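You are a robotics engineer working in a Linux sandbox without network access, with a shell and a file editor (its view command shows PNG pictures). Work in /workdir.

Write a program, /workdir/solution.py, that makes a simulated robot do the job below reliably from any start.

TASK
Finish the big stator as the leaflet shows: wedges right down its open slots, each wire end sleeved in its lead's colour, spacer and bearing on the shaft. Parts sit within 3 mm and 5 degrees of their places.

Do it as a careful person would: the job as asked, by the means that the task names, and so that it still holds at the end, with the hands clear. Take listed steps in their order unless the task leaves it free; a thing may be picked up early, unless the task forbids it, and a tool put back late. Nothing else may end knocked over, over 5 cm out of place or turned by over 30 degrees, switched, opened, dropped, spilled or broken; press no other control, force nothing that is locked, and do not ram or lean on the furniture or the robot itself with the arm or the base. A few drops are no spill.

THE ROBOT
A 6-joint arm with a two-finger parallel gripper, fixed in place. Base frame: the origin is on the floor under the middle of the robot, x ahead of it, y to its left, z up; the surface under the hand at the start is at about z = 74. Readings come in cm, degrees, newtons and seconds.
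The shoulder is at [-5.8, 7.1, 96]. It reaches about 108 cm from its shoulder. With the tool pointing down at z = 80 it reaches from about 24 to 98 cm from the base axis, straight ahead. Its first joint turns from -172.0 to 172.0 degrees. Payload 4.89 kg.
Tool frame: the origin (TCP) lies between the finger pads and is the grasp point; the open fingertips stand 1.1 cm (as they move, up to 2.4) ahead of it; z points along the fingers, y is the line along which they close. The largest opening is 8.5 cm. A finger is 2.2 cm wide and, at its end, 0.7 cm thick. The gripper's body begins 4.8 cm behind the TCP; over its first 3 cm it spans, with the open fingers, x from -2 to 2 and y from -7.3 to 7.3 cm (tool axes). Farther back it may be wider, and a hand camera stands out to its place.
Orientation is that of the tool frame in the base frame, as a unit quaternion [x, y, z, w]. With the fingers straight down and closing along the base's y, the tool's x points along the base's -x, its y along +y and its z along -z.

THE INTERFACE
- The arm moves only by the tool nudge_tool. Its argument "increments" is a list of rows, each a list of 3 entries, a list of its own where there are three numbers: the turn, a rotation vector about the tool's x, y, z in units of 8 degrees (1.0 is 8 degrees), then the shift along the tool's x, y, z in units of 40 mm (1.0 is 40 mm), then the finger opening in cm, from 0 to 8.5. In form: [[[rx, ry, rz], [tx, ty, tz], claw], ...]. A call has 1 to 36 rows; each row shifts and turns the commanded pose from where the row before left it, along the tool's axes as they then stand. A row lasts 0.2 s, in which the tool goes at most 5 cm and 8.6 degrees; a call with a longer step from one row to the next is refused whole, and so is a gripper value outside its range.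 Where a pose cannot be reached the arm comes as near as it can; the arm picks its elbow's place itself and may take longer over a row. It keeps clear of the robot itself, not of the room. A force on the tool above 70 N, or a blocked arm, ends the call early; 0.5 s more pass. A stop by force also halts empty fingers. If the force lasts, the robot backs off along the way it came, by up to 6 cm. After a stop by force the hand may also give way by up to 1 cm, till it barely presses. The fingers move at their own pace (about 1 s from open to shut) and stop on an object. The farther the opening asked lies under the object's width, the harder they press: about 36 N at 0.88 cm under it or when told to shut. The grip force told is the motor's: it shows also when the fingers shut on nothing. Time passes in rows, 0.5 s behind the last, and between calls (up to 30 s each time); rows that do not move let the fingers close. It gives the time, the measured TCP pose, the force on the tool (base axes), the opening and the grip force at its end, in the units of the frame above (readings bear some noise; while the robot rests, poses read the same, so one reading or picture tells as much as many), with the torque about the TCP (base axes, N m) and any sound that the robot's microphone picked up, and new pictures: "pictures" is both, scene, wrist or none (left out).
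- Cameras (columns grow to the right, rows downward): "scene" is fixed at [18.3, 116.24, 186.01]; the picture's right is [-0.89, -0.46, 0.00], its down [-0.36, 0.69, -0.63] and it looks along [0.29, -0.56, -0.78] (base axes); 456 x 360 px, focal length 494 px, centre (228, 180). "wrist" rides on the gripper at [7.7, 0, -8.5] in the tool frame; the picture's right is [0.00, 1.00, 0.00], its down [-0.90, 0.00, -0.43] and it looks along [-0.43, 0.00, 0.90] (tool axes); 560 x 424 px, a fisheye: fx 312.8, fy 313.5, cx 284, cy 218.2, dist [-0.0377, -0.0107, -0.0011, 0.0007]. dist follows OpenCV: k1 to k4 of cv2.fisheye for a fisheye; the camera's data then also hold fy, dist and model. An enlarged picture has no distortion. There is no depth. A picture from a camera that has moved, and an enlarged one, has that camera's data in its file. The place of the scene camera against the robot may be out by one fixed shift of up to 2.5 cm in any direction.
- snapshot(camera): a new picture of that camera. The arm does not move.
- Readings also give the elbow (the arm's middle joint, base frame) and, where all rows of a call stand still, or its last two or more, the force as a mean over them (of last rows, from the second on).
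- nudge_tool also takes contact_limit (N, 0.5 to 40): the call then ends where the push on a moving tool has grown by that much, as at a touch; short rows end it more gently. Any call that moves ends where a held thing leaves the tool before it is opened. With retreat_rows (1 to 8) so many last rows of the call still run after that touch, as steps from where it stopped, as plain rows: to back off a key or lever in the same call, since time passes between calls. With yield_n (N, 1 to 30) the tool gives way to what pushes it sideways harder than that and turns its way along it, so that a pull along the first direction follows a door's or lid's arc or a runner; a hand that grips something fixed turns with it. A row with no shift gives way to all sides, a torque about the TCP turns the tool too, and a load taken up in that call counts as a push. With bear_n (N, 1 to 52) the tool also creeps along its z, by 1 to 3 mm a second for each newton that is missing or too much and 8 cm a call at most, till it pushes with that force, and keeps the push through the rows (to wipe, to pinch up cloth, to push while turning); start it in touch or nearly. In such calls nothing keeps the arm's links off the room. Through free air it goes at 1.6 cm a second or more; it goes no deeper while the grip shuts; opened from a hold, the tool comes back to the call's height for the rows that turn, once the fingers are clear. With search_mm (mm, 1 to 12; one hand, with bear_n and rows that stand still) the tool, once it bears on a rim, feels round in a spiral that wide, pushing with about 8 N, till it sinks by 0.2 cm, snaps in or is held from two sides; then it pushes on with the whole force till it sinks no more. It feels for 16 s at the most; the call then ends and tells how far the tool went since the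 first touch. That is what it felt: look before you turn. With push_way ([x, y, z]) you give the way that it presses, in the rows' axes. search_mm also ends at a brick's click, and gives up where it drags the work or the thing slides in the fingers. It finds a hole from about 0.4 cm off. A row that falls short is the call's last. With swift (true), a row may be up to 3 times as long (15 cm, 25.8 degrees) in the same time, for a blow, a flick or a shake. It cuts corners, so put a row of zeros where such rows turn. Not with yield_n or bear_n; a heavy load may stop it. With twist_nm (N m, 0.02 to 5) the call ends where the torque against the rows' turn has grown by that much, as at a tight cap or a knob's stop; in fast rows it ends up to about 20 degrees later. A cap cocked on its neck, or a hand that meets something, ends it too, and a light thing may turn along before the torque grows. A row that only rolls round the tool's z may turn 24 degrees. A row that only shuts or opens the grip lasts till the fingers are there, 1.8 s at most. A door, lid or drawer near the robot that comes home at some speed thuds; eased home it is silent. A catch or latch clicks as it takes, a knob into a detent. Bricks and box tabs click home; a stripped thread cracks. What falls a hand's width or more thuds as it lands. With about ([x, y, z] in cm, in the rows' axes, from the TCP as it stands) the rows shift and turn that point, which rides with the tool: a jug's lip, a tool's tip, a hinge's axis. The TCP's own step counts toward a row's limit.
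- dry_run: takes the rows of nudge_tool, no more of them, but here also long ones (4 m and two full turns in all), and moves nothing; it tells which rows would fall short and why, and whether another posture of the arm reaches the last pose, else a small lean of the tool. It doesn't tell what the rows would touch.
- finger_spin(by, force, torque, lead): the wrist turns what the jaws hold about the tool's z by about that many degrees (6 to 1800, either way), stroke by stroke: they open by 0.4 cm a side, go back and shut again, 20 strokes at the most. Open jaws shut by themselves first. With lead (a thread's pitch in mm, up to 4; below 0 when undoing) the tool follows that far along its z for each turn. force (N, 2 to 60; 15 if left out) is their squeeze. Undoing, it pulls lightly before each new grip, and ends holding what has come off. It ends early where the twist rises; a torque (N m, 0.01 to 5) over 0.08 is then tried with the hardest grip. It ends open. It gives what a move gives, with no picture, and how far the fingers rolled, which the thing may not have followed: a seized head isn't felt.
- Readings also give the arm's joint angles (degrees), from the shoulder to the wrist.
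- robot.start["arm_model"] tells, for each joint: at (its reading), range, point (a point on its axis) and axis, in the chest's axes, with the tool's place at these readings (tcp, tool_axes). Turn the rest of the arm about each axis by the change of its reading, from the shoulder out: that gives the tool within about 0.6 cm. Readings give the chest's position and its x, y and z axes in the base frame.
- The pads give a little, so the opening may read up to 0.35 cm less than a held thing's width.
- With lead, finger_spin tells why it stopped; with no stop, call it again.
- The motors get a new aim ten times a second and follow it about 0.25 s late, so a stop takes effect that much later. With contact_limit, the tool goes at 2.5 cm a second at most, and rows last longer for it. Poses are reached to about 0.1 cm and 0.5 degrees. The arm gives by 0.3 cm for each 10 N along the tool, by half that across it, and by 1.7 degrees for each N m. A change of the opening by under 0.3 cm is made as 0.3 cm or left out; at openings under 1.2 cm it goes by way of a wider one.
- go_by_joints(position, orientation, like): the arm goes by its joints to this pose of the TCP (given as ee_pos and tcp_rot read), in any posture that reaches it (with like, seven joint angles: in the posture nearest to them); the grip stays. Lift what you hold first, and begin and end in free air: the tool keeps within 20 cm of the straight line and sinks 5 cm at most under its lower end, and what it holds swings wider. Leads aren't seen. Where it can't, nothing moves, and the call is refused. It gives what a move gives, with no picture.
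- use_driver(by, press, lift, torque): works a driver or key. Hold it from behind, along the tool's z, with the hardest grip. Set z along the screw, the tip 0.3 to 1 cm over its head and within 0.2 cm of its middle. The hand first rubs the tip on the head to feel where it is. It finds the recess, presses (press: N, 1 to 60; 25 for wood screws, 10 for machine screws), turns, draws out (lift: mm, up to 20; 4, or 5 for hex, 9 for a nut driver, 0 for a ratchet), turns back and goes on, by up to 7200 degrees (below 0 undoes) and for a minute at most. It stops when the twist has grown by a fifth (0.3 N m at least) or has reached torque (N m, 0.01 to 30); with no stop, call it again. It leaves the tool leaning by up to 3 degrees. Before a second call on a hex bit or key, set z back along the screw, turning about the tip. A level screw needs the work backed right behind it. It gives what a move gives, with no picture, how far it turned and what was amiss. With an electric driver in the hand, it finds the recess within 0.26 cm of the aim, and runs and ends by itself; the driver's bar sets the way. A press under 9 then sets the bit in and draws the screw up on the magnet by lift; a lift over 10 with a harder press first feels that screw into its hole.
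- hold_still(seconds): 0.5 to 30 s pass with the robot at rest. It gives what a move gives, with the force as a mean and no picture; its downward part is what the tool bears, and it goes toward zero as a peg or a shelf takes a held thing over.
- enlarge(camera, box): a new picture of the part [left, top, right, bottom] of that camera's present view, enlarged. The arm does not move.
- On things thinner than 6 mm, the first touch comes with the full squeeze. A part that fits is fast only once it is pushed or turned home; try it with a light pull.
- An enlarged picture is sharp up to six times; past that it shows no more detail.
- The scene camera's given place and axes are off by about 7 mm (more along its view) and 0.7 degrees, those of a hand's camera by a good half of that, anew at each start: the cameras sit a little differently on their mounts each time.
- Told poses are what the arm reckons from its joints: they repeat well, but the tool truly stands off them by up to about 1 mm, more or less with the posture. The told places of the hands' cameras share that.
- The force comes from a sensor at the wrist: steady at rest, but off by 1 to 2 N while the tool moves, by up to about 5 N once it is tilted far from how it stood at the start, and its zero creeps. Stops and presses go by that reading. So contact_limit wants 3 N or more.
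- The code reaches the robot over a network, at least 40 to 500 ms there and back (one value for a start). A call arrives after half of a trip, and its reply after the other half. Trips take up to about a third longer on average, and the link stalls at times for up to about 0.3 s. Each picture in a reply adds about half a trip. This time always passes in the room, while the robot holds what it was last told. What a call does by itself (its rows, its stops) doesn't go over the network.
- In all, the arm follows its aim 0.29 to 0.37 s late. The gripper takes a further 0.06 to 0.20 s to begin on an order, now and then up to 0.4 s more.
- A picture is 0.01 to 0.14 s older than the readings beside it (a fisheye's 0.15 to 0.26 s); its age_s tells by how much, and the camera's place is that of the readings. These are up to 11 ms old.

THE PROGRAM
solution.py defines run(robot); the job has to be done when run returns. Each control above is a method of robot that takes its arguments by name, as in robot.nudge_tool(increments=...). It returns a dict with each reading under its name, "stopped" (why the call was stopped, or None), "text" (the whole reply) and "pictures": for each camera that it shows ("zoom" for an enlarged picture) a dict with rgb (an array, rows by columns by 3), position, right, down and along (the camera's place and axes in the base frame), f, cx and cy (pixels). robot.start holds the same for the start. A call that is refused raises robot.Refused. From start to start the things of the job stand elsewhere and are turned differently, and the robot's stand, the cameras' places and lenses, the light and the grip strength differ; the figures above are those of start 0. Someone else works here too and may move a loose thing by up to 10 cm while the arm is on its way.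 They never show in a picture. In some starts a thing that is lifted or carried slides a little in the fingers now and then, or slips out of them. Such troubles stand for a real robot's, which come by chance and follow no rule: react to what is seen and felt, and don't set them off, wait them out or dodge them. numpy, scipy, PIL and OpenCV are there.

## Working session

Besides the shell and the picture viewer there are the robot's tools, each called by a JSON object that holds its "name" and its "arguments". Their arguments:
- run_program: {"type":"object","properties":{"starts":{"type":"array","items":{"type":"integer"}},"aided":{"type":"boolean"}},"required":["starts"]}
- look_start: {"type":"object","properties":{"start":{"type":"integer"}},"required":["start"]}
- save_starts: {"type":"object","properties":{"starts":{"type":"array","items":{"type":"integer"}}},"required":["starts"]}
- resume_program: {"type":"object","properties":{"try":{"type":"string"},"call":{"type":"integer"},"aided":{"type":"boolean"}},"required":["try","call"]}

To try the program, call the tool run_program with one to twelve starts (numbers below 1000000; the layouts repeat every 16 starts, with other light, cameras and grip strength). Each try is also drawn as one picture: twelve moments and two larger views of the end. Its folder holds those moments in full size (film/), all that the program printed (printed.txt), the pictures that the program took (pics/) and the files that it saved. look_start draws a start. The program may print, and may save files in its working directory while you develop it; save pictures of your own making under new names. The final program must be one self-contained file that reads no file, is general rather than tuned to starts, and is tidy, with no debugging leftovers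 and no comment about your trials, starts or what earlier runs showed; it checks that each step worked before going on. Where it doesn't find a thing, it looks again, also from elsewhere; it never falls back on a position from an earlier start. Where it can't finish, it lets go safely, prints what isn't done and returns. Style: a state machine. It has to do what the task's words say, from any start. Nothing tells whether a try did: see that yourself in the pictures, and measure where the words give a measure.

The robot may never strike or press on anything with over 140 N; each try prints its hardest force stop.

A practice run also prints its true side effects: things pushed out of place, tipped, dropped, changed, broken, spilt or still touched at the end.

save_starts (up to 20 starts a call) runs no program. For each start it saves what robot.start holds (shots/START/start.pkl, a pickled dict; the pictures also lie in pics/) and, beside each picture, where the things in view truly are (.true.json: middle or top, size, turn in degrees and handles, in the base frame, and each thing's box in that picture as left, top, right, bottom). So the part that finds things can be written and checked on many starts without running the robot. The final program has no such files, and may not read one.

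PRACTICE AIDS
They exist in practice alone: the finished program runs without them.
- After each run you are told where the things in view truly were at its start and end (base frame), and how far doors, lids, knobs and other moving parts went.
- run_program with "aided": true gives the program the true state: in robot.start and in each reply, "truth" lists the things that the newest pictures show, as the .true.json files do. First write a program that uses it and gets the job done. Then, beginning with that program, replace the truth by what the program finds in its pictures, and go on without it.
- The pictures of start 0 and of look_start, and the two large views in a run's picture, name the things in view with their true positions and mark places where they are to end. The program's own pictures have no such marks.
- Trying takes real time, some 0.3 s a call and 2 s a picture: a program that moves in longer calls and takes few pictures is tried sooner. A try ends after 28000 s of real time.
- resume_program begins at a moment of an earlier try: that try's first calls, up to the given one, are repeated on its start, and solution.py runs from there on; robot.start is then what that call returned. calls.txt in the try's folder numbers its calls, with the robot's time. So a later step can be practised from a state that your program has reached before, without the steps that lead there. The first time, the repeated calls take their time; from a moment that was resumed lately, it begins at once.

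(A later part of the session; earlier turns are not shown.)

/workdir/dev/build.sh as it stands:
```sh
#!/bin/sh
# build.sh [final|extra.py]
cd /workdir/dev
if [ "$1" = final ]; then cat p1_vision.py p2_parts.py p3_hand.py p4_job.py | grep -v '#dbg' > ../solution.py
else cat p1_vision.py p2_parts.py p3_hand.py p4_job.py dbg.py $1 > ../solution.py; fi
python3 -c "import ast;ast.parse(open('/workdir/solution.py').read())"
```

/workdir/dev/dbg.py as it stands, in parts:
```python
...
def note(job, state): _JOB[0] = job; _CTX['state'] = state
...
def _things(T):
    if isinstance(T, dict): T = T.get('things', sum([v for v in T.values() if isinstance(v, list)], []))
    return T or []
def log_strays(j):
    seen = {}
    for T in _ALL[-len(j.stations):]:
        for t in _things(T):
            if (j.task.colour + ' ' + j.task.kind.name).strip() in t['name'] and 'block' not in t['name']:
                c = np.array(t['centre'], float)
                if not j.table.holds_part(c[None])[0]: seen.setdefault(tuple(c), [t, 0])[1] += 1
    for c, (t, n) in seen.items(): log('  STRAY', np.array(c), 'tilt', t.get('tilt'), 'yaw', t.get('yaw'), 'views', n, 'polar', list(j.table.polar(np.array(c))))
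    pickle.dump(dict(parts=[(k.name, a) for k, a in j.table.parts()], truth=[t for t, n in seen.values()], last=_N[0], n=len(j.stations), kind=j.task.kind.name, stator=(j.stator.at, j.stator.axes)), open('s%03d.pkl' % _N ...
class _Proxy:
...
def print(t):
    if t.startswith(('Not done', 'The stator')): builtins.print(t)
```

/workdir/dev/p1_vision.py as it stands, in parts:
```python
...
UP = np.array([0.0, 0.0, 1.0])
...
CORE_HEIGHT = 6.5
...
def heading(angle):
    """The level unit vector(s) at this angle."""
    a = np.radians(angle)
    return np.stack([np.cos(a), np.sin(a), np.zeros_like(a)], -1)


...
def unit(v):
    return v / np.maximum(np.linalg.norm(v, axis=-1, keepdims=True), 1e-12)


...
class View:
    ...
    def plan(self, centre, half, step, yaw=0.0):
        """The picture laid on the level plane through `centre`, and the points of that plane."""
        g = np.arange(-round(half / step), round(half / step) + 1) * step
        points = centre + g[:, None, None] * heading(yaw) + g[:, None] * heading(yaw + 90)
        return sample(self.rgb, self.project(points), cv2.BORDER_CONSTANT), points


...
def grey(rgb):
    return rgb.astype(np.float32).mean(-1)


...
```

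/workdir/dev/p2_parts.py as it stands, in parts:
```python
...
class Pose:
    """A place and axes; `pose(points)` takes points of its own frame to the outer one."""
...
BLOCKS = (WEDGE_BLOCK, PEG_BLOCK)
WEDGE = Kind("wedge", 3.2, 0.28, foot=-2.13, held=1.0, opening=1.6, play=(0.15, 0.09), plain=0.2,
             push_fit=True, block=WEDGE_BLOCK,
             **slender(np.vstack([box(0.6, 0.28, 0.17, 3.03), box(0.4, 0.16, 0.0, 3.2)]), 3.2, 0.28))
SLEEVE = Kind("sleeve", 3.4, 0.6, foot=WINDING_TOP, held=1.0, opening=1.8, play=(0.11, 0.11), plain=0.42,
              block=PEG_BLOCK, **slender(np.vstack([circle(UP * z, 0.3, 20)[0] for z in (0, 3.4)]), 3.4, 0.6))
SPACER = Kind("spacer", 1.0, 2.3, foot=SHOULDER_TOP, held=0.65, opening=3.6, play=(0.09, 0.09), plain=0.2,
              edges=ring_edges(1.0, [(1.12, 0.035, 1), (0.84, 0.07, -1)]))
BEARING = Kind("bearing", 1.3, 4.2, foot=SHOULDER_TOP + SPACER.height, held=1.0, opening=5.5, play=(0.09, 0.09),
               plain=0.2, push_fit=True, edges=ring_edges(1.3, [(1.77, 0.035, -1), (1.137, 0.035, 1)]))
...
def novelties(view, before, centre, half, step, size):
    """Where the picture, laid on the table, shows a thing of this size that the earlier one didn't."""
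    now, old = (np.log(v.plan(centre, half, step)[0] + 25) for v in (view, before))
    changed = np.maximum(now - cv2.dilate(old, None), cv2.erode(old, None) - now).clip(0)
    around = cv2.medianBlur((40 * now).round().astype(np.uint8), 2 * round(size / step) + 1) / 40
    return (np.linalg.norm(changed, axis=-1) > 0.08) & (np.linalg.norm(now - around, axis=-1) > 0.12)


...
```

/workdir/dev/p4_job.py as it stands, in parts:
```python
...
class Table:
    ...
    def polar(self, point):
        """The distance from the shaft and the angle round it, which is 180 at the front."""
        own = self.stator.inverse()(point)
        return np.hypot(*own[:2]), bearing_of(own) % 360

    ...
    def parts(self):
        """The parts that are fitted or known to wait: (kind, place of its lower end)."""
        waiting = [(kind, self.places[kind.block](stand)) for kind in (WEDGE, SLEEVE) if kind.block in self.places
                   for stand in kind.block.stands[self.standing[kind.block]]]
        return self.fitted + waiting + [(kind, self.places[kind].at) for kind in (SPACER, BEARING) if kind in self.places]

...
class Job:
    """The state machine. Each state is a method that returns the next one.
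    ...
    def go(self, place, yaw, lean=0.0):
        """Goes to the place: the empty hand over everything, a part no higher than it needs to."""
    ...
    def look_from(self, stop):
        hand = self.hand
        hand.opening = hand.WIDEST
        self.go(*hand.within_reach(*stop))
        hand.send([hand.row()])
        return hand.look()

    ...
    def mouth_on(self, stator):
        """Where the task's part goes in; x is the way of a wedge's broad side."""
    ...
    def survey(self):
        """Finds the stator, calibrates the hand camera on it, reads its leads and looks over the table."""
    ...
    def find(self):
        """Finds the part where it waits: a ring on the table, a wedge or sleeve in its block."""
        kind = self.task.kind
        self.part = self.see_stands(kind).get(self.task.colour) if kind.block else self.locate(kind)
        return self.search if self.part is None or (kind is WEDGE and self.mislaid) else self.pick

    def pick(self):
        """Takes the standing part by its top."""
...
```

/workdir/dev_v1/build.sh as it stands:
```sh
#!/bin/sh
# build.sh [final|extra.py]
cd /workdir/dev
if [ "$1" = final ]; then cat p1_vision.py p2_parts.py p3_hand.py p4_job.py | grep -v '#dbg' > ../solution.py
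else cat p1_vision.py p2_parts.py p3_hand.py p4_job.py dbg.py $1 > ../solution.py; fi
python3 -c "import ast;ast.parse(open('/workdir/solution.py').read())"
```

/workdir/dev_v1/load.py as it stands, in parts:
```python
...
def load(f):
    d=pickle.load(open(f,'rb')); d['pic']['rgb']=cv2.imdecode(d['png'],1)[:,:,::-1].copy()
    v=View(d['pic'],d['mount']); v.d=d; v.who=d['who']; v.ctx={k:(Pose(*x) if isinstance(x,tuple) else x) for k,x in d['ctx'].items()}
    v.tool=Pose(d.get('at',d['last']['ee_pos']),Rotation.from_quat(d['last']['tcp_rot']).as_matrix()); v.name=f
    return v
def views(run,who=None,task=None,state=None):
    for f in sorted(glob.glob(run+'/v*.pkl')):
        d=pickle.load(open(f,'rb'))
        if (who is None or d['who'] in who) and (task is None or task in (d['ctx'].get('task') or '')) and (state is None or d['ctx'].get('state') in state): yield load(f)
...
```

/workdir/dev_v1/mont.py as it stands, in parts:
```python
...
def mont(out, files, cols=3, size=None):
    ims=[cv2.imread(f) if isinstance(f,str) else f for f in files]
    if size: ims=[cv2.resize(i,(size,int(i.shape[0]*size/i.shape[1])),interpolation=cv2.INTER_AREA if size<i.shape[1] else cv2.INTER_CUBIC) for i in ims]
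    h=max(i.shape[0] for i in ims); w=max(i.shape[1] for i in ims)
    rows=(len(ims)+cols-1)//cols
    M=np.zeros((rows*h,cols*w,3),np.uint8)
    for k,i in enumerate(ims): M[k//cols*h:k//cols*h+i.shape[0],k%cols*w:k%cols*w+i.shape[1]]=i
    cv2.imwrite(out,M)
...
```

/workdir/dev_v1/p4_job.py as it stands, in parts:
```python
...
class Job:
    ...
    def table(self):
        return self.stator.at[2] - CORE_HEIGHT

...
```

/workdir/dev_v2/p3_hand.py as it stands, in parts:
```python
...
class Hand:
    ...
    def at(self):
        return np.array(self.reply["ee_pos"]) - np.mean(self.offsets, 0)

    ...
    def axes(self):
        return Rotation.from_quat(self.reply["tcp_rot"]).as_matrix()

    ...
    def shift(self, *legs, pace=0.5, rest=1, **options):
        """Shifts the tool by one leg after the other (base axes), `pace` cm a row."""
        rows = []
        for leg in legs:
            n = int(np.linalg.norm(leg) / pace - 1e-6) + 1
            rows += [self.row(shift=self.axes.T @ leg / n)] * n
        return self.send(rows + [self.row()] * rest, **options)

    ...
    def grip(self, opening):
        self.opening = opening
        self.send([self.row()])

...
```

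```bash
cd /workdir; cat > dev/sv.py <<'E'
# sv.py run index [half]: novelty maps of a search round the true stray
exec(open('/workdir/dev/load.py').read())
def search_case(run,f):
    S=pickle.load(open(f,'rb')); n=S['n']
    B=[v for v in views(run,['look_from'],None,['survey'])][-n:]
    V=[load('%s/v%03d.pkl'%(run,i)) for i in range(S['last']-n+1,S['last']+1)]
    st=Pose(*S['stator']); kind=dict(wedge=WEDGE,sleeve=SLEEVE,spacer=SPACER,bearing=BEARING)[S['kind']]
    return S,V,B,st,kind
if __name__=='__main__':
    run=sys.argv[1]; f=sorted(glob.glob(run+'/s[0-9]*.pkl'))[int(sys.argv[2])]; half=float(sys.argv[3]) if len(sys.argv)>3 else 12
    S,V,B,st,kind=search_case(run,f); top=st.at[2]-CORE_HEIGHT
    t=np.array(S['truth'][0]['centre']) if S['truth'] else st.at; print(f,S['truth'][:1])
    ims=[]; ims2=[]
    for v,b in zip(V,B):
        c=v.at+(t-v.at)*(v.at[2]-top)/(v.at[2]-t[2])
        print((v.at-b.at).round(2),Rotation.from_matrix(v.axes.T@b.axes).as_rotvec(degrees=True).round(2),end=' | ')
        im=v.plan(c,half,.12)[0].astype(np.uint8)[:,:,::-1].copy(); n=novelties(v,b,c,half,.12,max(kind.width,1.))
        ims.append(im.copy()); im[n]=(255,0,255); ims2.append(im)
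    mont('/workdir/m.png',ims+ims2,len(V),240)
E
python3 dev/sv.py runs/024_start28 0 14; grep -n -B12 -A2 "RETRY dropped" runs/024_start28/log.txt | head -20 | cut -c1-150
```

```text
runs/024_start28/s030.pkl [{'name': 'slot wedge', 'centre': [72.9, 43.5, 74.1], 'size': [0.3, 0.6, 3.2], 'yaw': -25.0, 'tilt': 90, 'foot_top_z': [74.0, 74.3]}]
[ 0.14 -0.08  0.13] [ 0.18 -0.4   0.11] | [ 0.02  0.07 -0.1 ] [-0.17  0.48  0.15] | [-0.04  0.09 -0.09] [ 0.25  0.03 -0.06] | [0.11 0.   0.04] [-0.17  0.04  0.1 ] | [-0.08 -0.07 -0.09] [ 0.27  0.07 -0.2 ] | [-0.03  0.13 -0.04] [0.21 0.11 0.08] | [ 0.06 -0.12  0.02] [-0.17  0.12  0.07] | [0.07 0.04 0.1 ] [-0.16  0.33  0.15] | 64-  settle 1 [-0.01  0.   -0.02]
65-     . 98 [63.68 66.77 79.23] y-17.1 l0.0 F [-0.3  0.3  0.1] w 1.64 {'contact_limit': 5} 
66-     . 100 [63.67 66.77 79.23] y-17.1 l0.1 F [-0.2  0.4  0. ] w 0.28  
67-     . 103 [63.65 66.77 82.26] y-17.1 l0.0 F [-0.1  0.1 -0.8] w 0.28  
68-     # v018 see_part
69-  held [-0.08 -0.04 -0.  ] 0.52 0.28
70-  truth [ 0.03  0.05 -0.08] tilt 0 yaw -107.00
71-STATE carry wedge at 60 degrees
72-     . 107 [72.9  42.82 87.29] y-17.1 l0.0 F [ 0.1  0.6 -0.1] w 0.28  
73-  DROP [72.86 42.88 82.72] [ 7.26 61.92]
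74-     . 110 [71.8  45.23 87.26] y-17.1 l0.0 F [ 0.1  0.  -0.4] w 0.80  heard: thud
75-     . 111 [71.79 45.23 87.26] y-17.1 l0.0 F [0.2 0.1 0. ] w 0.00  
76:RETRY dropped
77-STATE recover wedge at 60 degrees
78-     . 113 [71.8  45.22 90.28] y-17.1 l0.0 F [-0.1  0.3 -0.5] w 0.00  
```

View /workdir/m.png

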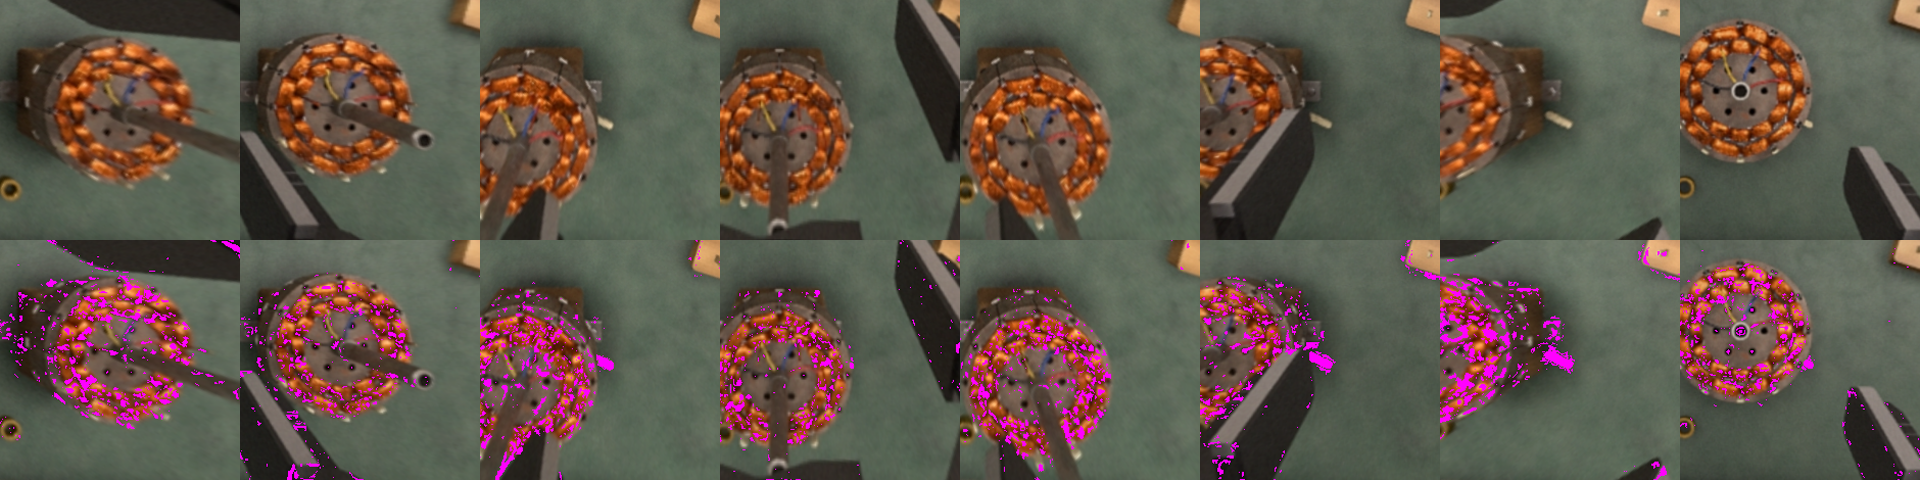

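```bash
cd /workdir; cat > dev/t19.py <<'E'
__name__='x'; exec(open('/workdir/dev/sv.py').read())
run='runs/024_start28'
S,V,B,st,kind=search_case(run,sorted(glob.glob(run+'/s[0-9]*.pkl'))[0])
ims=[]
for v,b in zip(V,B):
    a,c=(grey(x.plan(st.at,8,.08)[0]) for x in (v,b))
    w=cv2.createHanningWindow(a.shape[::-1],cv2.CV_32F)
    (dx,dy),r=cv2.phaseCorrelate(a.copy(),c.copy(),w)
    lap=[np.abs(cv2.Laplacian(cv2.GaussianBlur(x,None,1),cv2.CV_32F)).mean() for x in (a,c)]
    print('shift cm %.3f %.3f'%(dx*.08,dy*.08),'mean',a.mean().round(1),c.mean().round(1),'sharp',np.round(lap,2),'age',v.picture.get('age_s'),b.picture.get('age_s'))
for i in (0,2,6):
    for x in (V[i],B[i]): ims.append(x.plan(st.at,8,.05)[0].astype(np.uint8)[:,:,::-1].copy())
mont('/workdir/m.png',ims,6,320)
E
python3 dev/t19.py
```

```text
shift cm -0.091 -0.027 mean 82.1 87.7 sharp [2.15 2.32] age 0.219 0.209
shift cm -0.004 -0.010 mean 83.3 85.7 sharp [2.64 2.69] age 0.223 0.2
shift cm 0.009 0.005 mean 81.5 74.9 sharp [2.61 2.42] age 0.202 0.209
shift cm -0.005 -0.009 mean 78.6 81.4 sharp [2.37 2.45] age 0.201 0.221
shift cm 0.025 -0.002 mean 82.9 78.2 sharp [2.62 2.57] age 0.21 0.214
shift cm -0.010 0.008 mean 74.8 80.5 sharp [2.35 2.5 ] age 0.223 0.229
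shift cm -0.031 0.001 mean 85.7 75.4 sharp [2.18 1.99] age 0.211 0.23
shift cm -0.015 0.017 mean 87.2 92.1 sharp [2.88 3.05] age 0.227 0.22
```

View /workdir/m.png

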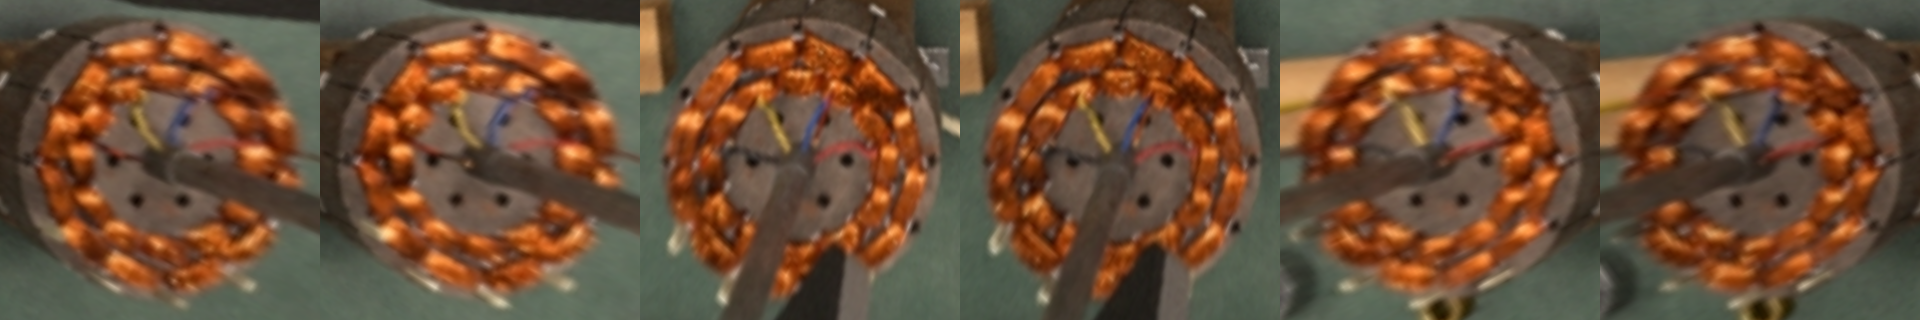

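```bash
cd /workdir
cat > dev/x8.py <<'E'

# ---- harness: only drops parts and dumps searches
def run(robot):
    j = Job(_Proxy(robot)); note(j, 'survey'); j.survey(); hand = j.hand
    rng = np.random.default_rng(int(abs(hand.mount[0]) * 1e6)); k = 0; used = []
    for task in j.tasks:
        j.task = task; note(j, 'find'); j.troubles = 0
        if task.kind is WEDGE and task.angle in (150, 210): continue
        try:
            if j.find() != j.pick: continue
            j.pick()
        except Retry: hand.shift(UP * 3); continue
        mouth = j.mouth_on(j.stator); tip = (hand.pose @ j.held).at
        for _ in range(50):
            u = rng.random()
            if u < 0.5:
                a = j.table.polar(mouth.at)[1] if task.kind.block else j.table.polar(hand.at)[1]
                at = j.stator(rng.uniform(j.table.polar(mouth.at)[0] - .5, 7.3 if task.kind.block else 6) * heading(a + rng.normal(0, 3))); at[2] = mouth.at[2] + rng.uniform(2, 4)
            elif u < 0.8:
                at = tip + rng.uniform(0.5, 6) * unit((j.stator.at - tip) * [1, 1, 0]); at[2] = j.stator.at[2] + rng.uniform(0, 4)
            else:
                at = j.stator(rng.uniform(9, 20) * heading(rng.uniform(80, 280))); at[2] = j.stator.at[2] + rng.uniform(2, 6)
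            if all(np.linalg.norm((at - p)[:2]) > 3 for p in used): break
        used.append(at)
        try: j.go(at + hand.at - tip, hand.yaw, hand.lean)
        except Retry: pass
        v = rng.normal(0, 0.4, 3) * [1, 1, 0]
        hand.opening = hand.width + 0.6
        hand.shift(v * 3, pace=np.linalg.norm(v) + .01, rest=4); hand.grip(0); hand.shift(UP * 3)
        k += 1
        if k % 2 == 0:
            note(j, 'search')
            for stop in j.stations: j.look_from(stop)
            seen = {}
            for T in _ALL[-len(j.stations):]:
                for t in _things(T):
                    if any(n in t['name'] for n in ('wedge', 'sleeve', 'spacer', 'bearing')) and 'block' not in t['name']: seen.setdefault(tuple(t['centre']), [t, 0])[1] += 1
            pickle.dump(dict(parts=[(q.name, a) for q, a in j.table.parts()], blocks={b.name: (j.table.places[b].at, j.table.places[b].axes) for b in BLOCKS}, truth=[dict(t, n=n) for t, n in seen.values()], last=_N[0], n=len(j.stations), kind=task.kind.name, stator=(j.stator.at, j.stator.axes)), open('s%03d.pkl' % _N[0], 'wb'))
E
sh dev/build.sh x8.py
```

```text
(no output)
```

{"name": "run_program", "arguments": {"starts": [28,30,33,34], "aided": true}}

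```text
start 28: the program ran to its end; ended at 808 s after 375 calls; force stops 0; side effects: none; picture: runs/025_start28/film.png
truly, at the start (base frame, cm): slot wedge middle [60.4, 56.6, 76.2], turned -107.0 degrees; slot wedge middle [58.8, 68.4, 76.2], turned -107.0 degrees; slot wedge middle [57.8, 64.9, 76.2], turned -107.0 degrees; slot wedge middle [56.7, 61.5, 76.2], turned -107.0 degrees; slot wedge middle [55.6, 58.1, 76.2], turned -107.0 degrees; slot wedge middle [63.6, 66.9, 76.2], turned -107.0 degrees; slot wedge middle [62.5, 63.4, 76.2], turned -107.0 degrees; slot wedge middle [61.5, 60.0, 76.2], turned -107.0 degrees; red sleeve middle [68.1, 20.5, 77.3], turned -84.0 degrees; blue sleeve middle [68.9, 12.9, 77.3], turned -84.0 degrees; yellow sleeve middle [67.7, 24.3, 77.3], turned -84.0 degrees; black sleeve middle [68.5, 16.7, 77.3], turned -84.0 degrees; brass spacer middle [80.6, 30.1, 74.5], turned 166.0 degrees; sealed bearing middle [79.4, 19.4, 74.6], turned 41.0 degrees; sleeve peg block middle [68.3, 18.6, 75.5], turned -84.0 degrees; big unfinished stator middle [69.5, 36.5, 82.1], turned -90.0 degrees
truly, at the end (base frame, cm): slot wedge middle [60.4, 56.5, 76.2], turned -107.0 degrees; slot wedge middle [59.0, 65.7, 75.7], turned 180.0 degrees; slot wedge middle [71.4, 26.0, 74.1], turned -50.0 degrees; slot wedge middle [60.9, 35.0, 74.1], turned -104.0 degrees; slot wedge middle [55.6, 58.0, 76.2], turned -107.0 degrees; slot wedge middle [88.0, 46.8, 74.3], turned 175.0 degrees; slot wedge middle [63.7, 27.4, 75.6], turned -107.0 degrees; red sleeve middle [67.9, 40.9, 82.9], turned -86.0 degrees; blue sleeve middle [72.1, 19.8, 74.3], turned 148.0 degrees; yellow sleeve middle [62.4, 50.8, 75.7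], turned -84.0 degrees; black sleeve middle [69.1, 49.5, 75.7], turned -85.0 degrees; brass spacer middle [59.3, 42.4, 74.5], turned -171.0 degrees; sealed bearing middle [70.9, 33.7, 81.9], turned 43.0 degrees; big unfinished stator middle [69.5, 36.5, 82.1], turned -90.0 degrees; stator leaflet middle [96.7, 30.8, 87.3], turned -94.0 degrees; sleeve peg block middle [68.3, 18.6, 75.5], turned -84.0 degrees

start 30: the program ran to its end; ended at 877 s after 366 calls; force stops 0; side effects: none; picture: runs/025_start30/film.png
truly, at the start (base frame, cm): red sleeve middle [56.6, 19.6, 77.3], turned -59.0 degrees; blue sleeve middle [60.5, 13.1, 77.3], turned -59.0 degrees; yellow sleeve middle [54.7, 22.9, 77.3], turned -59.0 degrees; black sleeve middle [58.5, 16.3, 77.3], turned -59.0 degrees; brass spacer middle [72.0, 25.4, 74.5], turned -25.0 degrees; sealed bearing middle [73.8, 12.0, 74.6], turned 102.0 degrees
truly, at the end (base frame, cm): slot wedge middle [61.9, 24.5, 74.1], turned 118.0 degrees; slot wedge middle [52.3, 37.3, 74.3], turned -98.0 degrees; slot wedge middle [58.5, 65.5, 76.2], turned -122.0 degrees; slot wedge middle [56.6, 62.5, 76.2], turned -122.0 degrees; slot wedge middle [61.3, 30.3, 74.3], turned -102.0 degrees; slot wedge middle [64.0, 52.5, 74.1], turned 165.0 degrees; slot wedge middle [66.6, 16.4, 74.1], turned 119.0 degrees; slot wedge middle [55.3, 50.0, 74.1], turned 109.0 degrees; red sleeve middle [57.4, 21.4, 77.3], turned -94.0 degrees; blue sleeve middle [59.6, 48.2, 74.3], turned -107.0 degrees; yellow sleeve middle [57.0, 33.8, 74.3], turned -91.0 degrees; black sleeve middle [59.5, 19.2, 77.3], turned -60.0 degrees; brass spacer middle [66.4, 35.4, 81.7], turned 45.0 degrees; sealed bearing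 middle [50.3, 16.3, 74.6], turned 137.0 degrees; big unfinished stator middle [64.5, 36.5, 82.1], turned -90.0 degrees; stator leaflet middle [90.3, 41.3, 87.3], turned -92.0 degrees

start 33: the program ran to its end; ended at 647 s after 343 calls; force stops 0; side effects: none; picture: runs/025_start33/film.png
truly, at the start (base frame, cm): slot wedge middle [77.1, 40.3, 76.2], turned -100.0 degrees; slot wedge middle [74.0, 51.8, 76.2], turned -100.0 degrees; slot wedge middle [73.4, 48.2, 76.2], turned -100.0 degrees; slot wedge middle [72.8, 44.7, 76.2], turned -100.0 degrees; slot wedge middle [72.2, 41.1, 76.2], turned -100.0 degrees; slot wedge middle [78.9, 50.9, 76.2], turned -100.0 degrees; slot wedge middle [78.3, 47.4, 76.2], turned -100.0 degrees; slot wedge middle [77.7, 43.8, 76.2], turned -100.0 degrees; red sleeve middle [66.9, 3.4, 77.3], turned -96.0 degrees; blue sleeve middle [66.1, -4.2, 77.3], turned -96.0 degrees; yellow sleeve middle [67.3, 7.2, 77.3], turned -96.0 degrees; black sleeve middle [66.5, -0.4, 77.3], turned -96.0 degrees; brass spacer middle [84.3, 16.0, 74.5], turned 133.0 degrees; sealed bearing middle [77.3, 2.2, 74.6], turned -106.0 degrees; big unfinished stator middle [74.5, 26.5, 82.1], turned -90.0 degrees
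truly, at the end (base frame, cm): slot wedge middle [77.2, 40.4, 76.2], turned -100.0 degrees; slot wedge middle [75.9, 31.8, 81.6], turned -100.0 degrees; slot wedge middle [75.8, 40.2, 75.7], turned 115.0 degrees; slot wedge middle [72.8, 44.7, 76.2], turned -100.0 degrees; slot wedge middle [67.6, 14.2, 74.1], turned -113.0 degrees; slot wedge middle [72.5, 18.5, 74.1], turned -140.0 degrees; slot wedge middle [65.7, 37.9, 74.1], turned 165.0 degrees; slot wedge middle [68.6, 26.8, 81.4], turned 127.0 degrees; red sleeve middle [69.6, 44.9, 75.7], turned -100.0 degrees; blue sleeve middle [66.8, -2.3, 77.3], turned -96.0 degrees; yellow sleeve middle [66.1, 23.3, 74.3], turned -37.0 degrees; black sleeve middle [66.5, -0.4, 77.3], turned -96.0 degrees; brass spacer middle [92.8, -56.1, 75.2], turned 103.0 degrees; sealed bearing middle [79.3, 16.1, 74.6], turned -90.0 degrees; big unfinished stator middle [74.5, 26.5, 82.1], turned -90.0 degrees; sleeve peg block middle [66.7, 1.5, 75.5], turned -96.0 degrees

start 34: the program ran to its end; ended at 709 s after 350 calls; force stops 0; side effects: none; picture: runs/025_start34/film.png
truly, at the start (base frame, cm): slot wedge middle [76.3, 52.7, 76.2], turned -70.0 degrees; slot wedge middle [67.8, 61.1, 76.2], turned -70.0 degrees; slot wedge middle [69.1, 57.7, 76.2], turned -70.0 degrees; slot wedge middle [70.3, 54.4, 76.2], turned -70.0 degrees; slot wedge middle [71.6, 51.0, 76.2], turned -70.0 degrees; slot wedge middle [72.5, 62.8, 76.2], turned -70.0 degrees; slot wedge middle [73.8, 59.5, 76.2], turned -70.0 degrees; slot wedge middle [75.0, 56.1, 76.2], turned -70.0 degrees; red sleeve middle [55.3, 13.7, 77.3], turned -125.0 degrees; blue sleeve middle [51.0, 7.4, 77.3], turned -125.0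 degrees; yellow sleeve middle [57.4, 16.8, 77.3], turned -125.0 degrees; black sleeve middle [53.1, 10.6, 77.3], turned -125.0 degrees; brass spacer middle [78.3, 11.3, 74.5], turned 62.0 degrees; sealed bearing middle [67.8, 2.0, 74.6], turned 14.0 degrees; sleeve peg block middle [54.2, 12.1, 75.5], turned -125.0 degrees
truly, at the end (base frame, cm): slot wedge middle [70.5, 43.5, 74.1], turned 175.0 degrees; slot wedge middle [66.4, 43.2, 74.1], turned -69.0 degrees; slot wedge middle [64.5, 40.6, 74.1], turned -27.0 degrees; slot wedge middle [69.6, 47.3, 74.1], turned 113.0 degrees; slot wedge middle [71.7, 40.1, 74.1], turned 50.0 degrees; slot wedge middle [72.5, 62.8, 76.2], turned -70.0 degrees; slot wedge middle [73.8, 59.5, 76.2], turned -70.0 degrees; slot wedge middle [61.1, 21.5, 74.1], turned 54.0 degrees; red sleeve middle [56.4, 37.6, 74.3], turned 3.0 degrees; blue sleeve middle [68.1, 30.8, 80.8], turned -131.0 degrees; yellow sleeve middle [62.2, 23.5, 74.3], turned 166.0 degrees; black sleeve middle [68.3, 27.4, 82.9], turned -143.0 degrees; brass spacer middle [78.3, 11.3, 74.5], turned 62.0 degrees; sealed bearing middle [67.8, 7.7, 74.6], turned 5.0 degrees; big unfinished stator middle [69.5, 31.5, 82.1], turned -90.0 degrees; stator leaflet middle [95.6, 24.8, 87.3], turned -91.0 degrees
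```

```bash
cd /workdir && ls && ls dev && wc -l dev/p*.py && cat dev/build.sh && cat dev/p1_vision.py
```

```text
data
dev
dev_v1
dev_v2
m.png
m2.png
m3.png
m_scene.png
m_wrist.png
pics
runs
shots
solution.py
start0
an5.py
ba0.py
ba1.py
base.py
brief.py
build.sh
coarse.py
dbg.py
e1.py
e2.py
e3.py
e4.py
e5.py
e6.py
edge.py
last.sh
load.py
mont.py
p1_vision.py
p2_parts.py
p3_hand.py
p4_job.py
show.py
sv.py
t1.py
t10.py
t11.py
t12.py
t13.py
t14.py
t15.py
t16.py
t17.py
t18.py
t19.py
t2.py
t3.py
t4.py
t5.py
t6.py
t7.py
t8.py
t9.py
x0.py
x1.py
x2.py
x3.py
x4.py
x5.py
x6.py
x7.py
x8.py
  280 dev/p1_vision.py
  383 dev/p2_parts.py
  205 dev/p3_hand.py
  590 dev/p4_job.py
 1458 total
#!/bin/sh
# build.sh [final|extra.py]
cd /workdir/dev
if [ "$1" = final ]; then cat p1_vision.py p2_parts.py p3_hand.py p4_job.py | grep -v '#dbg' > ../solution.py
else cat p1_vision.py p2_parts.py p3_hand.py p4_job.py dbg.py $1 > ../solution.py; fi
python3 -c "import ast;ast.parse(open('/workdir/solution.py').read())"
"""Finishes the rewound stator as its leaflet shows: wedges, spacer, bearing, sleeves.

Lengths are in cm and angles in degrees. The hand camera is calibrated on the stator;
each part is then measured where it stands, again in the fingers, and set in by sight
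and touch.
"""
from dataclasses import dataclass

import cv2
import numpy as np
from scipy import ndimage
from scipy.optimize import least_squares, linear_sum_assignment
from scipy.spatial.transform import Rotation

UP = np.array([0.0, 0.0, 1.0])

# The stator: origin in the middle of the core's top, x to the back, heights over the core.
CORE_HEIGHT = 6.5
CORE_R = 7.0
SHAFT_TOP, SHAFT_BORE = 8.45, 0.487
VENT_CIRCLE, VENT_R = 2.344, 0.362
SLOT_IN, SLOT_OUT, SLOT_HALF = 6.47, 6.79, 0.339
SLOT_R = (SLOT_IN + SLOT_OUT) / 2
WIRE_R, WIRE_TIP = 4.25, 3.37
WIRE_ANGLES = (105, 155, 205, 255)
WINDING_TOP, SHOULDER_TOP = 0.74, 1.25

# The leaflet's order.
SLOT_ORDER = (60, 90, 120, 270, 150, 180, 210, 240)
SLEEVE_ORDER = ("blue", "red", "black", "yellow")


class Retry(Exception):
    """A step didn't work; the task starts over."""


# ---------------------------------------------------------------- geometry

def heading(angle):
    """The level unit vector(s) at this angle."""
    a = np.radians(angle)
    return np.stack([np.cos(a), np.sin(a), np.zeros_like(a)], -1)


def bearing_of(v):
    return float(np.degrees(np.arctan2(v[1], v[0])))


def wrap(angle, period=360.0):
    return (angle + period / 2) % period - period / 2


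def turn(rotvec):
    return Rotation.from_rotvec(rotvec, degrees=True).as_matrix()


def unit(v):
    return v / np.maximum(np.linalg.norm(v, axis=-1, keepdims=True), 1e-12)


def pointing_down(yaw, lean=0.0):
    """Tool axes with the fingers down and the camera looking toward `yaw`.

    A positive lean turns the camera's view toward straight down.
    """
    return turn(UP * yaw) @ np.diag([-1.0, 1.0, -1.0]) @ turn([0, lean, 0])


def circle(centre, radius, n):
    """Points of a level circle and their outward normals."""
    out = heading(np.arange(n) * 360.0 / n)
    return np.asarray(centre) + radius * out, out


# ---------------------------------------------------------------- pictures

class View:
    """A picture with its camera.

    `mount` corrects the told camera: a shift and a turn in its own axes, and the
    focal length in per cent.
    """

    def __init__(self, picture, mount=None):
        self.picture = picture
        self.rgb = picture.get("rgb")
        u, _, vt = np.linalg.svd(np.stack([picture[k] for k in ("right", "down", "along")], 1))
        self.told_axes, self.told_at = u @ vt, np.asarray(picture["position"], float)
        self.centre = np.array([picture["cx"], picture["cy"]])
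        self.dist = picture["dist"] if picture.get("model") == "fisheye" else None
        self.correct(np.zeros(7) if mount is None else mount)

    def correct(self, mount):
        self.at = self.told_at + self.told_axes @ mount[:3]
        self.axes = self.told_axes @ turn(mount[3:6])
        f = self.picture["f"]
        self.f = np.array([f, self.picture.get("fy", f)]) * (1 + mount[6] / 100)
        return self

    def project(self, points):
        c = (np.asarray(points, float) - self.at) @ self.axes
        if self.dist is None:
            return self.centre + self.f * c[..., :2] / np.maximum(c[..., 2:], 1e-3)
        r = np.maximum(np.linalg.norm(c[..., :2], axis=-1, keepdims=True), 1e-9)
        t = np.arctan2(r, c[..., 2:])
        bent = t * np.polyval([*self.dist[::-1], 1.0], np.minimum(t, 1.3) ** 2)
        return self.centre + self.f * bent * c[..., :2] / r

    def shows(self, pixels, margin=2):
        h, w = self.rgb.shape[:2]
        return ((pixels > margin) & (pixels < np.array([w, h]) - margin)).all(-1)

    def plan(self, centre, half, step, yaw=0.0):
        """The picture laid on the level plane through `centre`, and the points of that plane."""
        g = np.arange(-round(half / step), round(half / step) + 1) * step
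        points = centre + g[:, None, None] * heading(yaw) + g[:, None] * heading(yaw + 90)
        return sample(self.rgb, self.project(points), cv2.BORDER_CONSTANT), points


def sample(image, pixels, border=cv2.BORDER_REPLICATE):
    """The image at a 2-d array of pixel places."""
    p = np.clip(pixels - 0.5, -1e4, 1e4).astype(np.float32)
    return cv2.remap(image.astype(np.float32), p[..., 0], p[..., 1], cv2.INTER_LINEAR, borderMode=border)


def grey(rgb):
    return rgb.astype(np.float32).mean(-1)


def log_ratio(rgb, a, b):
    """How much channel a outweighs channel b, whatever the brightness."""
    return np.log((rgb[..., a] + 8.0) / (rgb[..., b] + 8.0)).astype(np.float32)


def peak(score):
    return np.unravel_index(np.argmax(score), score.shape)


def area_mean(image, mask):
    return cv2.filter2D(image, -1, (mask / mask.sum()).astype(np.float32))


def polar_grid(half, step):
    g = np.arange(-round(half / step), round(half / step) + 1) * step
    x, y = np.meshgrid(g, g, indexing="ij")
    return np.hypot(x, y), np.degrees(np.arctan2(y, x))


def find_edges(image, pixels, normals, reach):
    """The steepest rise of the image along each normal within `reach` pixels, and its slope.

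    With a colour image, the steepest change of either sign counts.
    """
    steps = np.arange(-reach - 1.5, reach + 1.51, 0.5)
    along = np.stack([-normals[:, 1], normals[:, 0]], 1)
    line = pixels[:, None] + steps[None, :, None] * normals[:, None]
    profile = sum(sample(image, line + k * along[:, None]) for k in (-1.5, 0, 1.5)) / 3
    slope = 2 * ndimage.gaussian_filter1d(profile, 1.6, axis=1, order=1)
    if slope.ndim == 3:
        slope = np.linalg.norm(slope, axis=2)
    rows = np.arange(len(pixels))
    i = np.argmax(slope[:, 3:-3], 1) + 3
    a, b, c = slope[rows, i - 1], slope[rows, i], slope[rows, i + 1]
    offset = steps[i] + 0.5 * np.clip(0.5 * (a - c) / np.minimum(a - 2 * b + c, -1e-9), -1, 1)
    return pixels + offset[:, None] * normals, np.where((b >= a) & (b >= c), b, 0.0)


def level_normals(view, points, outward):
    """Picture normals of level edges that face `outward`."""
    pixels = view.project(points)
    along = unit(view.project(points + 0.01 * np.cross(UP, outward)) - pixels)
    normals = np.stack([along[:, 1], -along[:, 0]], 1)
    side = np.sum(normals * (view.project(points + 0.01 * outward) - pixels), 1)
    return pixels, normals * np.sign(side)[:, None]


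# ---------------------------------------------------------------- the stator

def find_stator(view, centre, half):
    """Where the ring of copper windings lies in the picture, or None."""
    step = 0.3
    rgb, points = view.plan(centre, half, step)
    copper = (np.clip((log_ratio(rgb, 0, 1) - 0.15) / 0.3, 0, 1)
              * np.clip((log_ratio(rgb, 1, 2) - 0.1) / 0.3, 0, 1))
    r, angle = polar_grid(9.6, step)
    ring = np.min([area_mean(copper, (r > 3.8) & (r < 6.2) & (abs(wrap(angle - a)) < 60))
                   for a in range(0, 360, 60)], 0)
    score = ring - 0.7 * area_mean(copper, r < 2.7) - 0.7 * area_mean(copper, (r > 7.5) & (r < 9.5))
    return points[peak(score)] if score.max() > 0.3 else None


def stator_edges(slots):
    """Points on the edges of the stator's dark openings, and their normals, in its own frame."""
    edges = [circle(VENT_CIRCLE * heading(a), VENT_R, 16) for a in range(30, 360, 60)]
    edges.append(circle(UP * SHAFT_TOP, SHAFT_BORE, 32))
    for angle in slots:
        out, side = heading(angle), heading(angle + 90)
        for s in (-1, 1):
            for r in np.linspace(SLOT_IN, SLOT_OUT, 7)[2:5]:
                edges.append(([r * out + s * SLOT_HALF * side], [s * side]))
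            for w in (0.6 * s * SLOT_HALF, 0.75 * s * SLOT_HALF):
                edges.append(([SLOT_OUT * out + w * side, SLOT_IN * out + w * side], [out, -out]))
    return np.vstack([e[0] for e in edges]), np.vstack([e[1] for e in edges])


def match_stator(view, centre, yaws):
    """The middle and yaw that lay the vents and open slots best on dark spots of the picture."""
    step, reach = 0.06, 26
    rgb, points = view.plan(centre, 9.0, step)
    light = np.log(rgb.max(-1) + 12)
    dark = cv2.GaussianBlur(light, None, 0.45 / step) - cv2.GaussianBlur(light, None, 0.12 / step)
    dark = np.clip(dark, -0.1, 0.5)
    spots = np.vstack([VENT_CIRCLE * heading(np.arange(30, 360, 60.0)),
                       SLOT_R * heading(np.array(SLOT_ORDER, float))])
    mid = len(dark) // 2
    best = (-1.0, None, None)
    for yaw in yaws:
        cells = np.round((spots @ turn(UP * yaw).T)[:, :2] / step).astype(int) + mid
        score = sum(dark[i - reach:i + reach + 1, j - reach:j + reach + 1] for i, j in cells) / len(cells)
        if score.max() > best[0]:
            i, j = peak(score)
            best = (score.max(), points[mid - reach + i, mid - reach + j], yaw)
    return best


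def see_stator_edges(view, centre, yaw, slots, reach):
    """The stator's edge points (own frame) that the picture shows, their pixels and normals."""
    own, outward = stator_edges(slots)
    axes = turn(UP * yaw)
    pixels, normals = level_normals(view, centre + own @ axes.T, outward @ axes.T)
    found, slope = find_edges(grey(view.rgb), pixels, normals, reach)
    good = (slope > 5) & view.shows(pixels)
    return own[good], found[good], normals[good]


def edge_misfit(view, centre, yaw, seen):
    own, found, normals = seen
    return np.sum((view.project(centre + own @ turn(UP * yaw).T) - found) * normals, 1)


def calibrate(views, rough, height_spread):
    """The stator's pose and the camera's mount error, from views all round it."""
    for view in views:
        view.correct(np.zeros(7))
    yaw = match_stator(views[0], rough, np.arange(0, 360, 1.5))[2]
    seen = []
    for view in views:
        _, centre, own_yaw = match_stator(view, rough, yaw + np.arange(-3, 3.1, 0.75))
        pose = np.r_[centre, own_yaw, 0, 0]

        def tipped(x, view=view):
            """The view swung about the stator, which shifts the shaft's top against the core."""
            swing = turn([x[4], x[5], 0])
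            view.correct(np.zeros(7))
            view.at, view.axes = x[:3] + swing @ (view.at - x[:3]), swing @ view.axes
            return view

        for reach in (7, 5, 3, 2):
            edges = see_stator_edges(tipped(pose), pose[:3], pose[3], SLOT_ORDER, reach)
            if len(edges[0]) < 80:
                raise Retry("the stator doesn't show well")
            pose = least_squares(lambda x: np.r_[edge_misfit(tipped(x), x[:3], x[3], edges), x[4:] * 0.3],
                                 pose, loss="cauchy", f_scale=reach / 5).x
        seen.append(edges)

    spread = np.array([0.5, 0.5, 0.5, 0.8, 0.8, 0.8, 0.3])

    def misfit(x):
        sway = x[11:].reshape(-1, 3)
        edges = [edge_misfit(v.correct(x[4:11]), x[:3] + s, x[3], e) for v, s, e in zip(views, sway, seen)]
        return np.r_[np.concatenate(edges), 0.3 * x[4:11] / spread, 0.3 * x[11:] / 0.015,
                     0.3 * (x[2] - rough[2]) / height_spread]

    x = least_squares(misfit, np.r_[rough, yaw, np.zeros(7 + 3 * len(views))], loss="soft_l1", f_scale=0.5).x
    x = least_squares(misfit, x, loss="cauchy", f_scale=0.5).x
    errors = np.split(np.abs(misfit(x)), np.cumsum([len(e[0]) for e in seen]))[:-1]
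    if max(np.median(e) for e in errors) > 0.45 or np.abs(x[11:]).max() > 0.15:
        raise Retry("the views of the stator don't agree")
    log('calibrated', x[:4], x[4:11], [np.median(e) for e in errors], np.abs(x[11:]).max())  #dbg
    return level(x[:3], x[3]), x[4:11]
```

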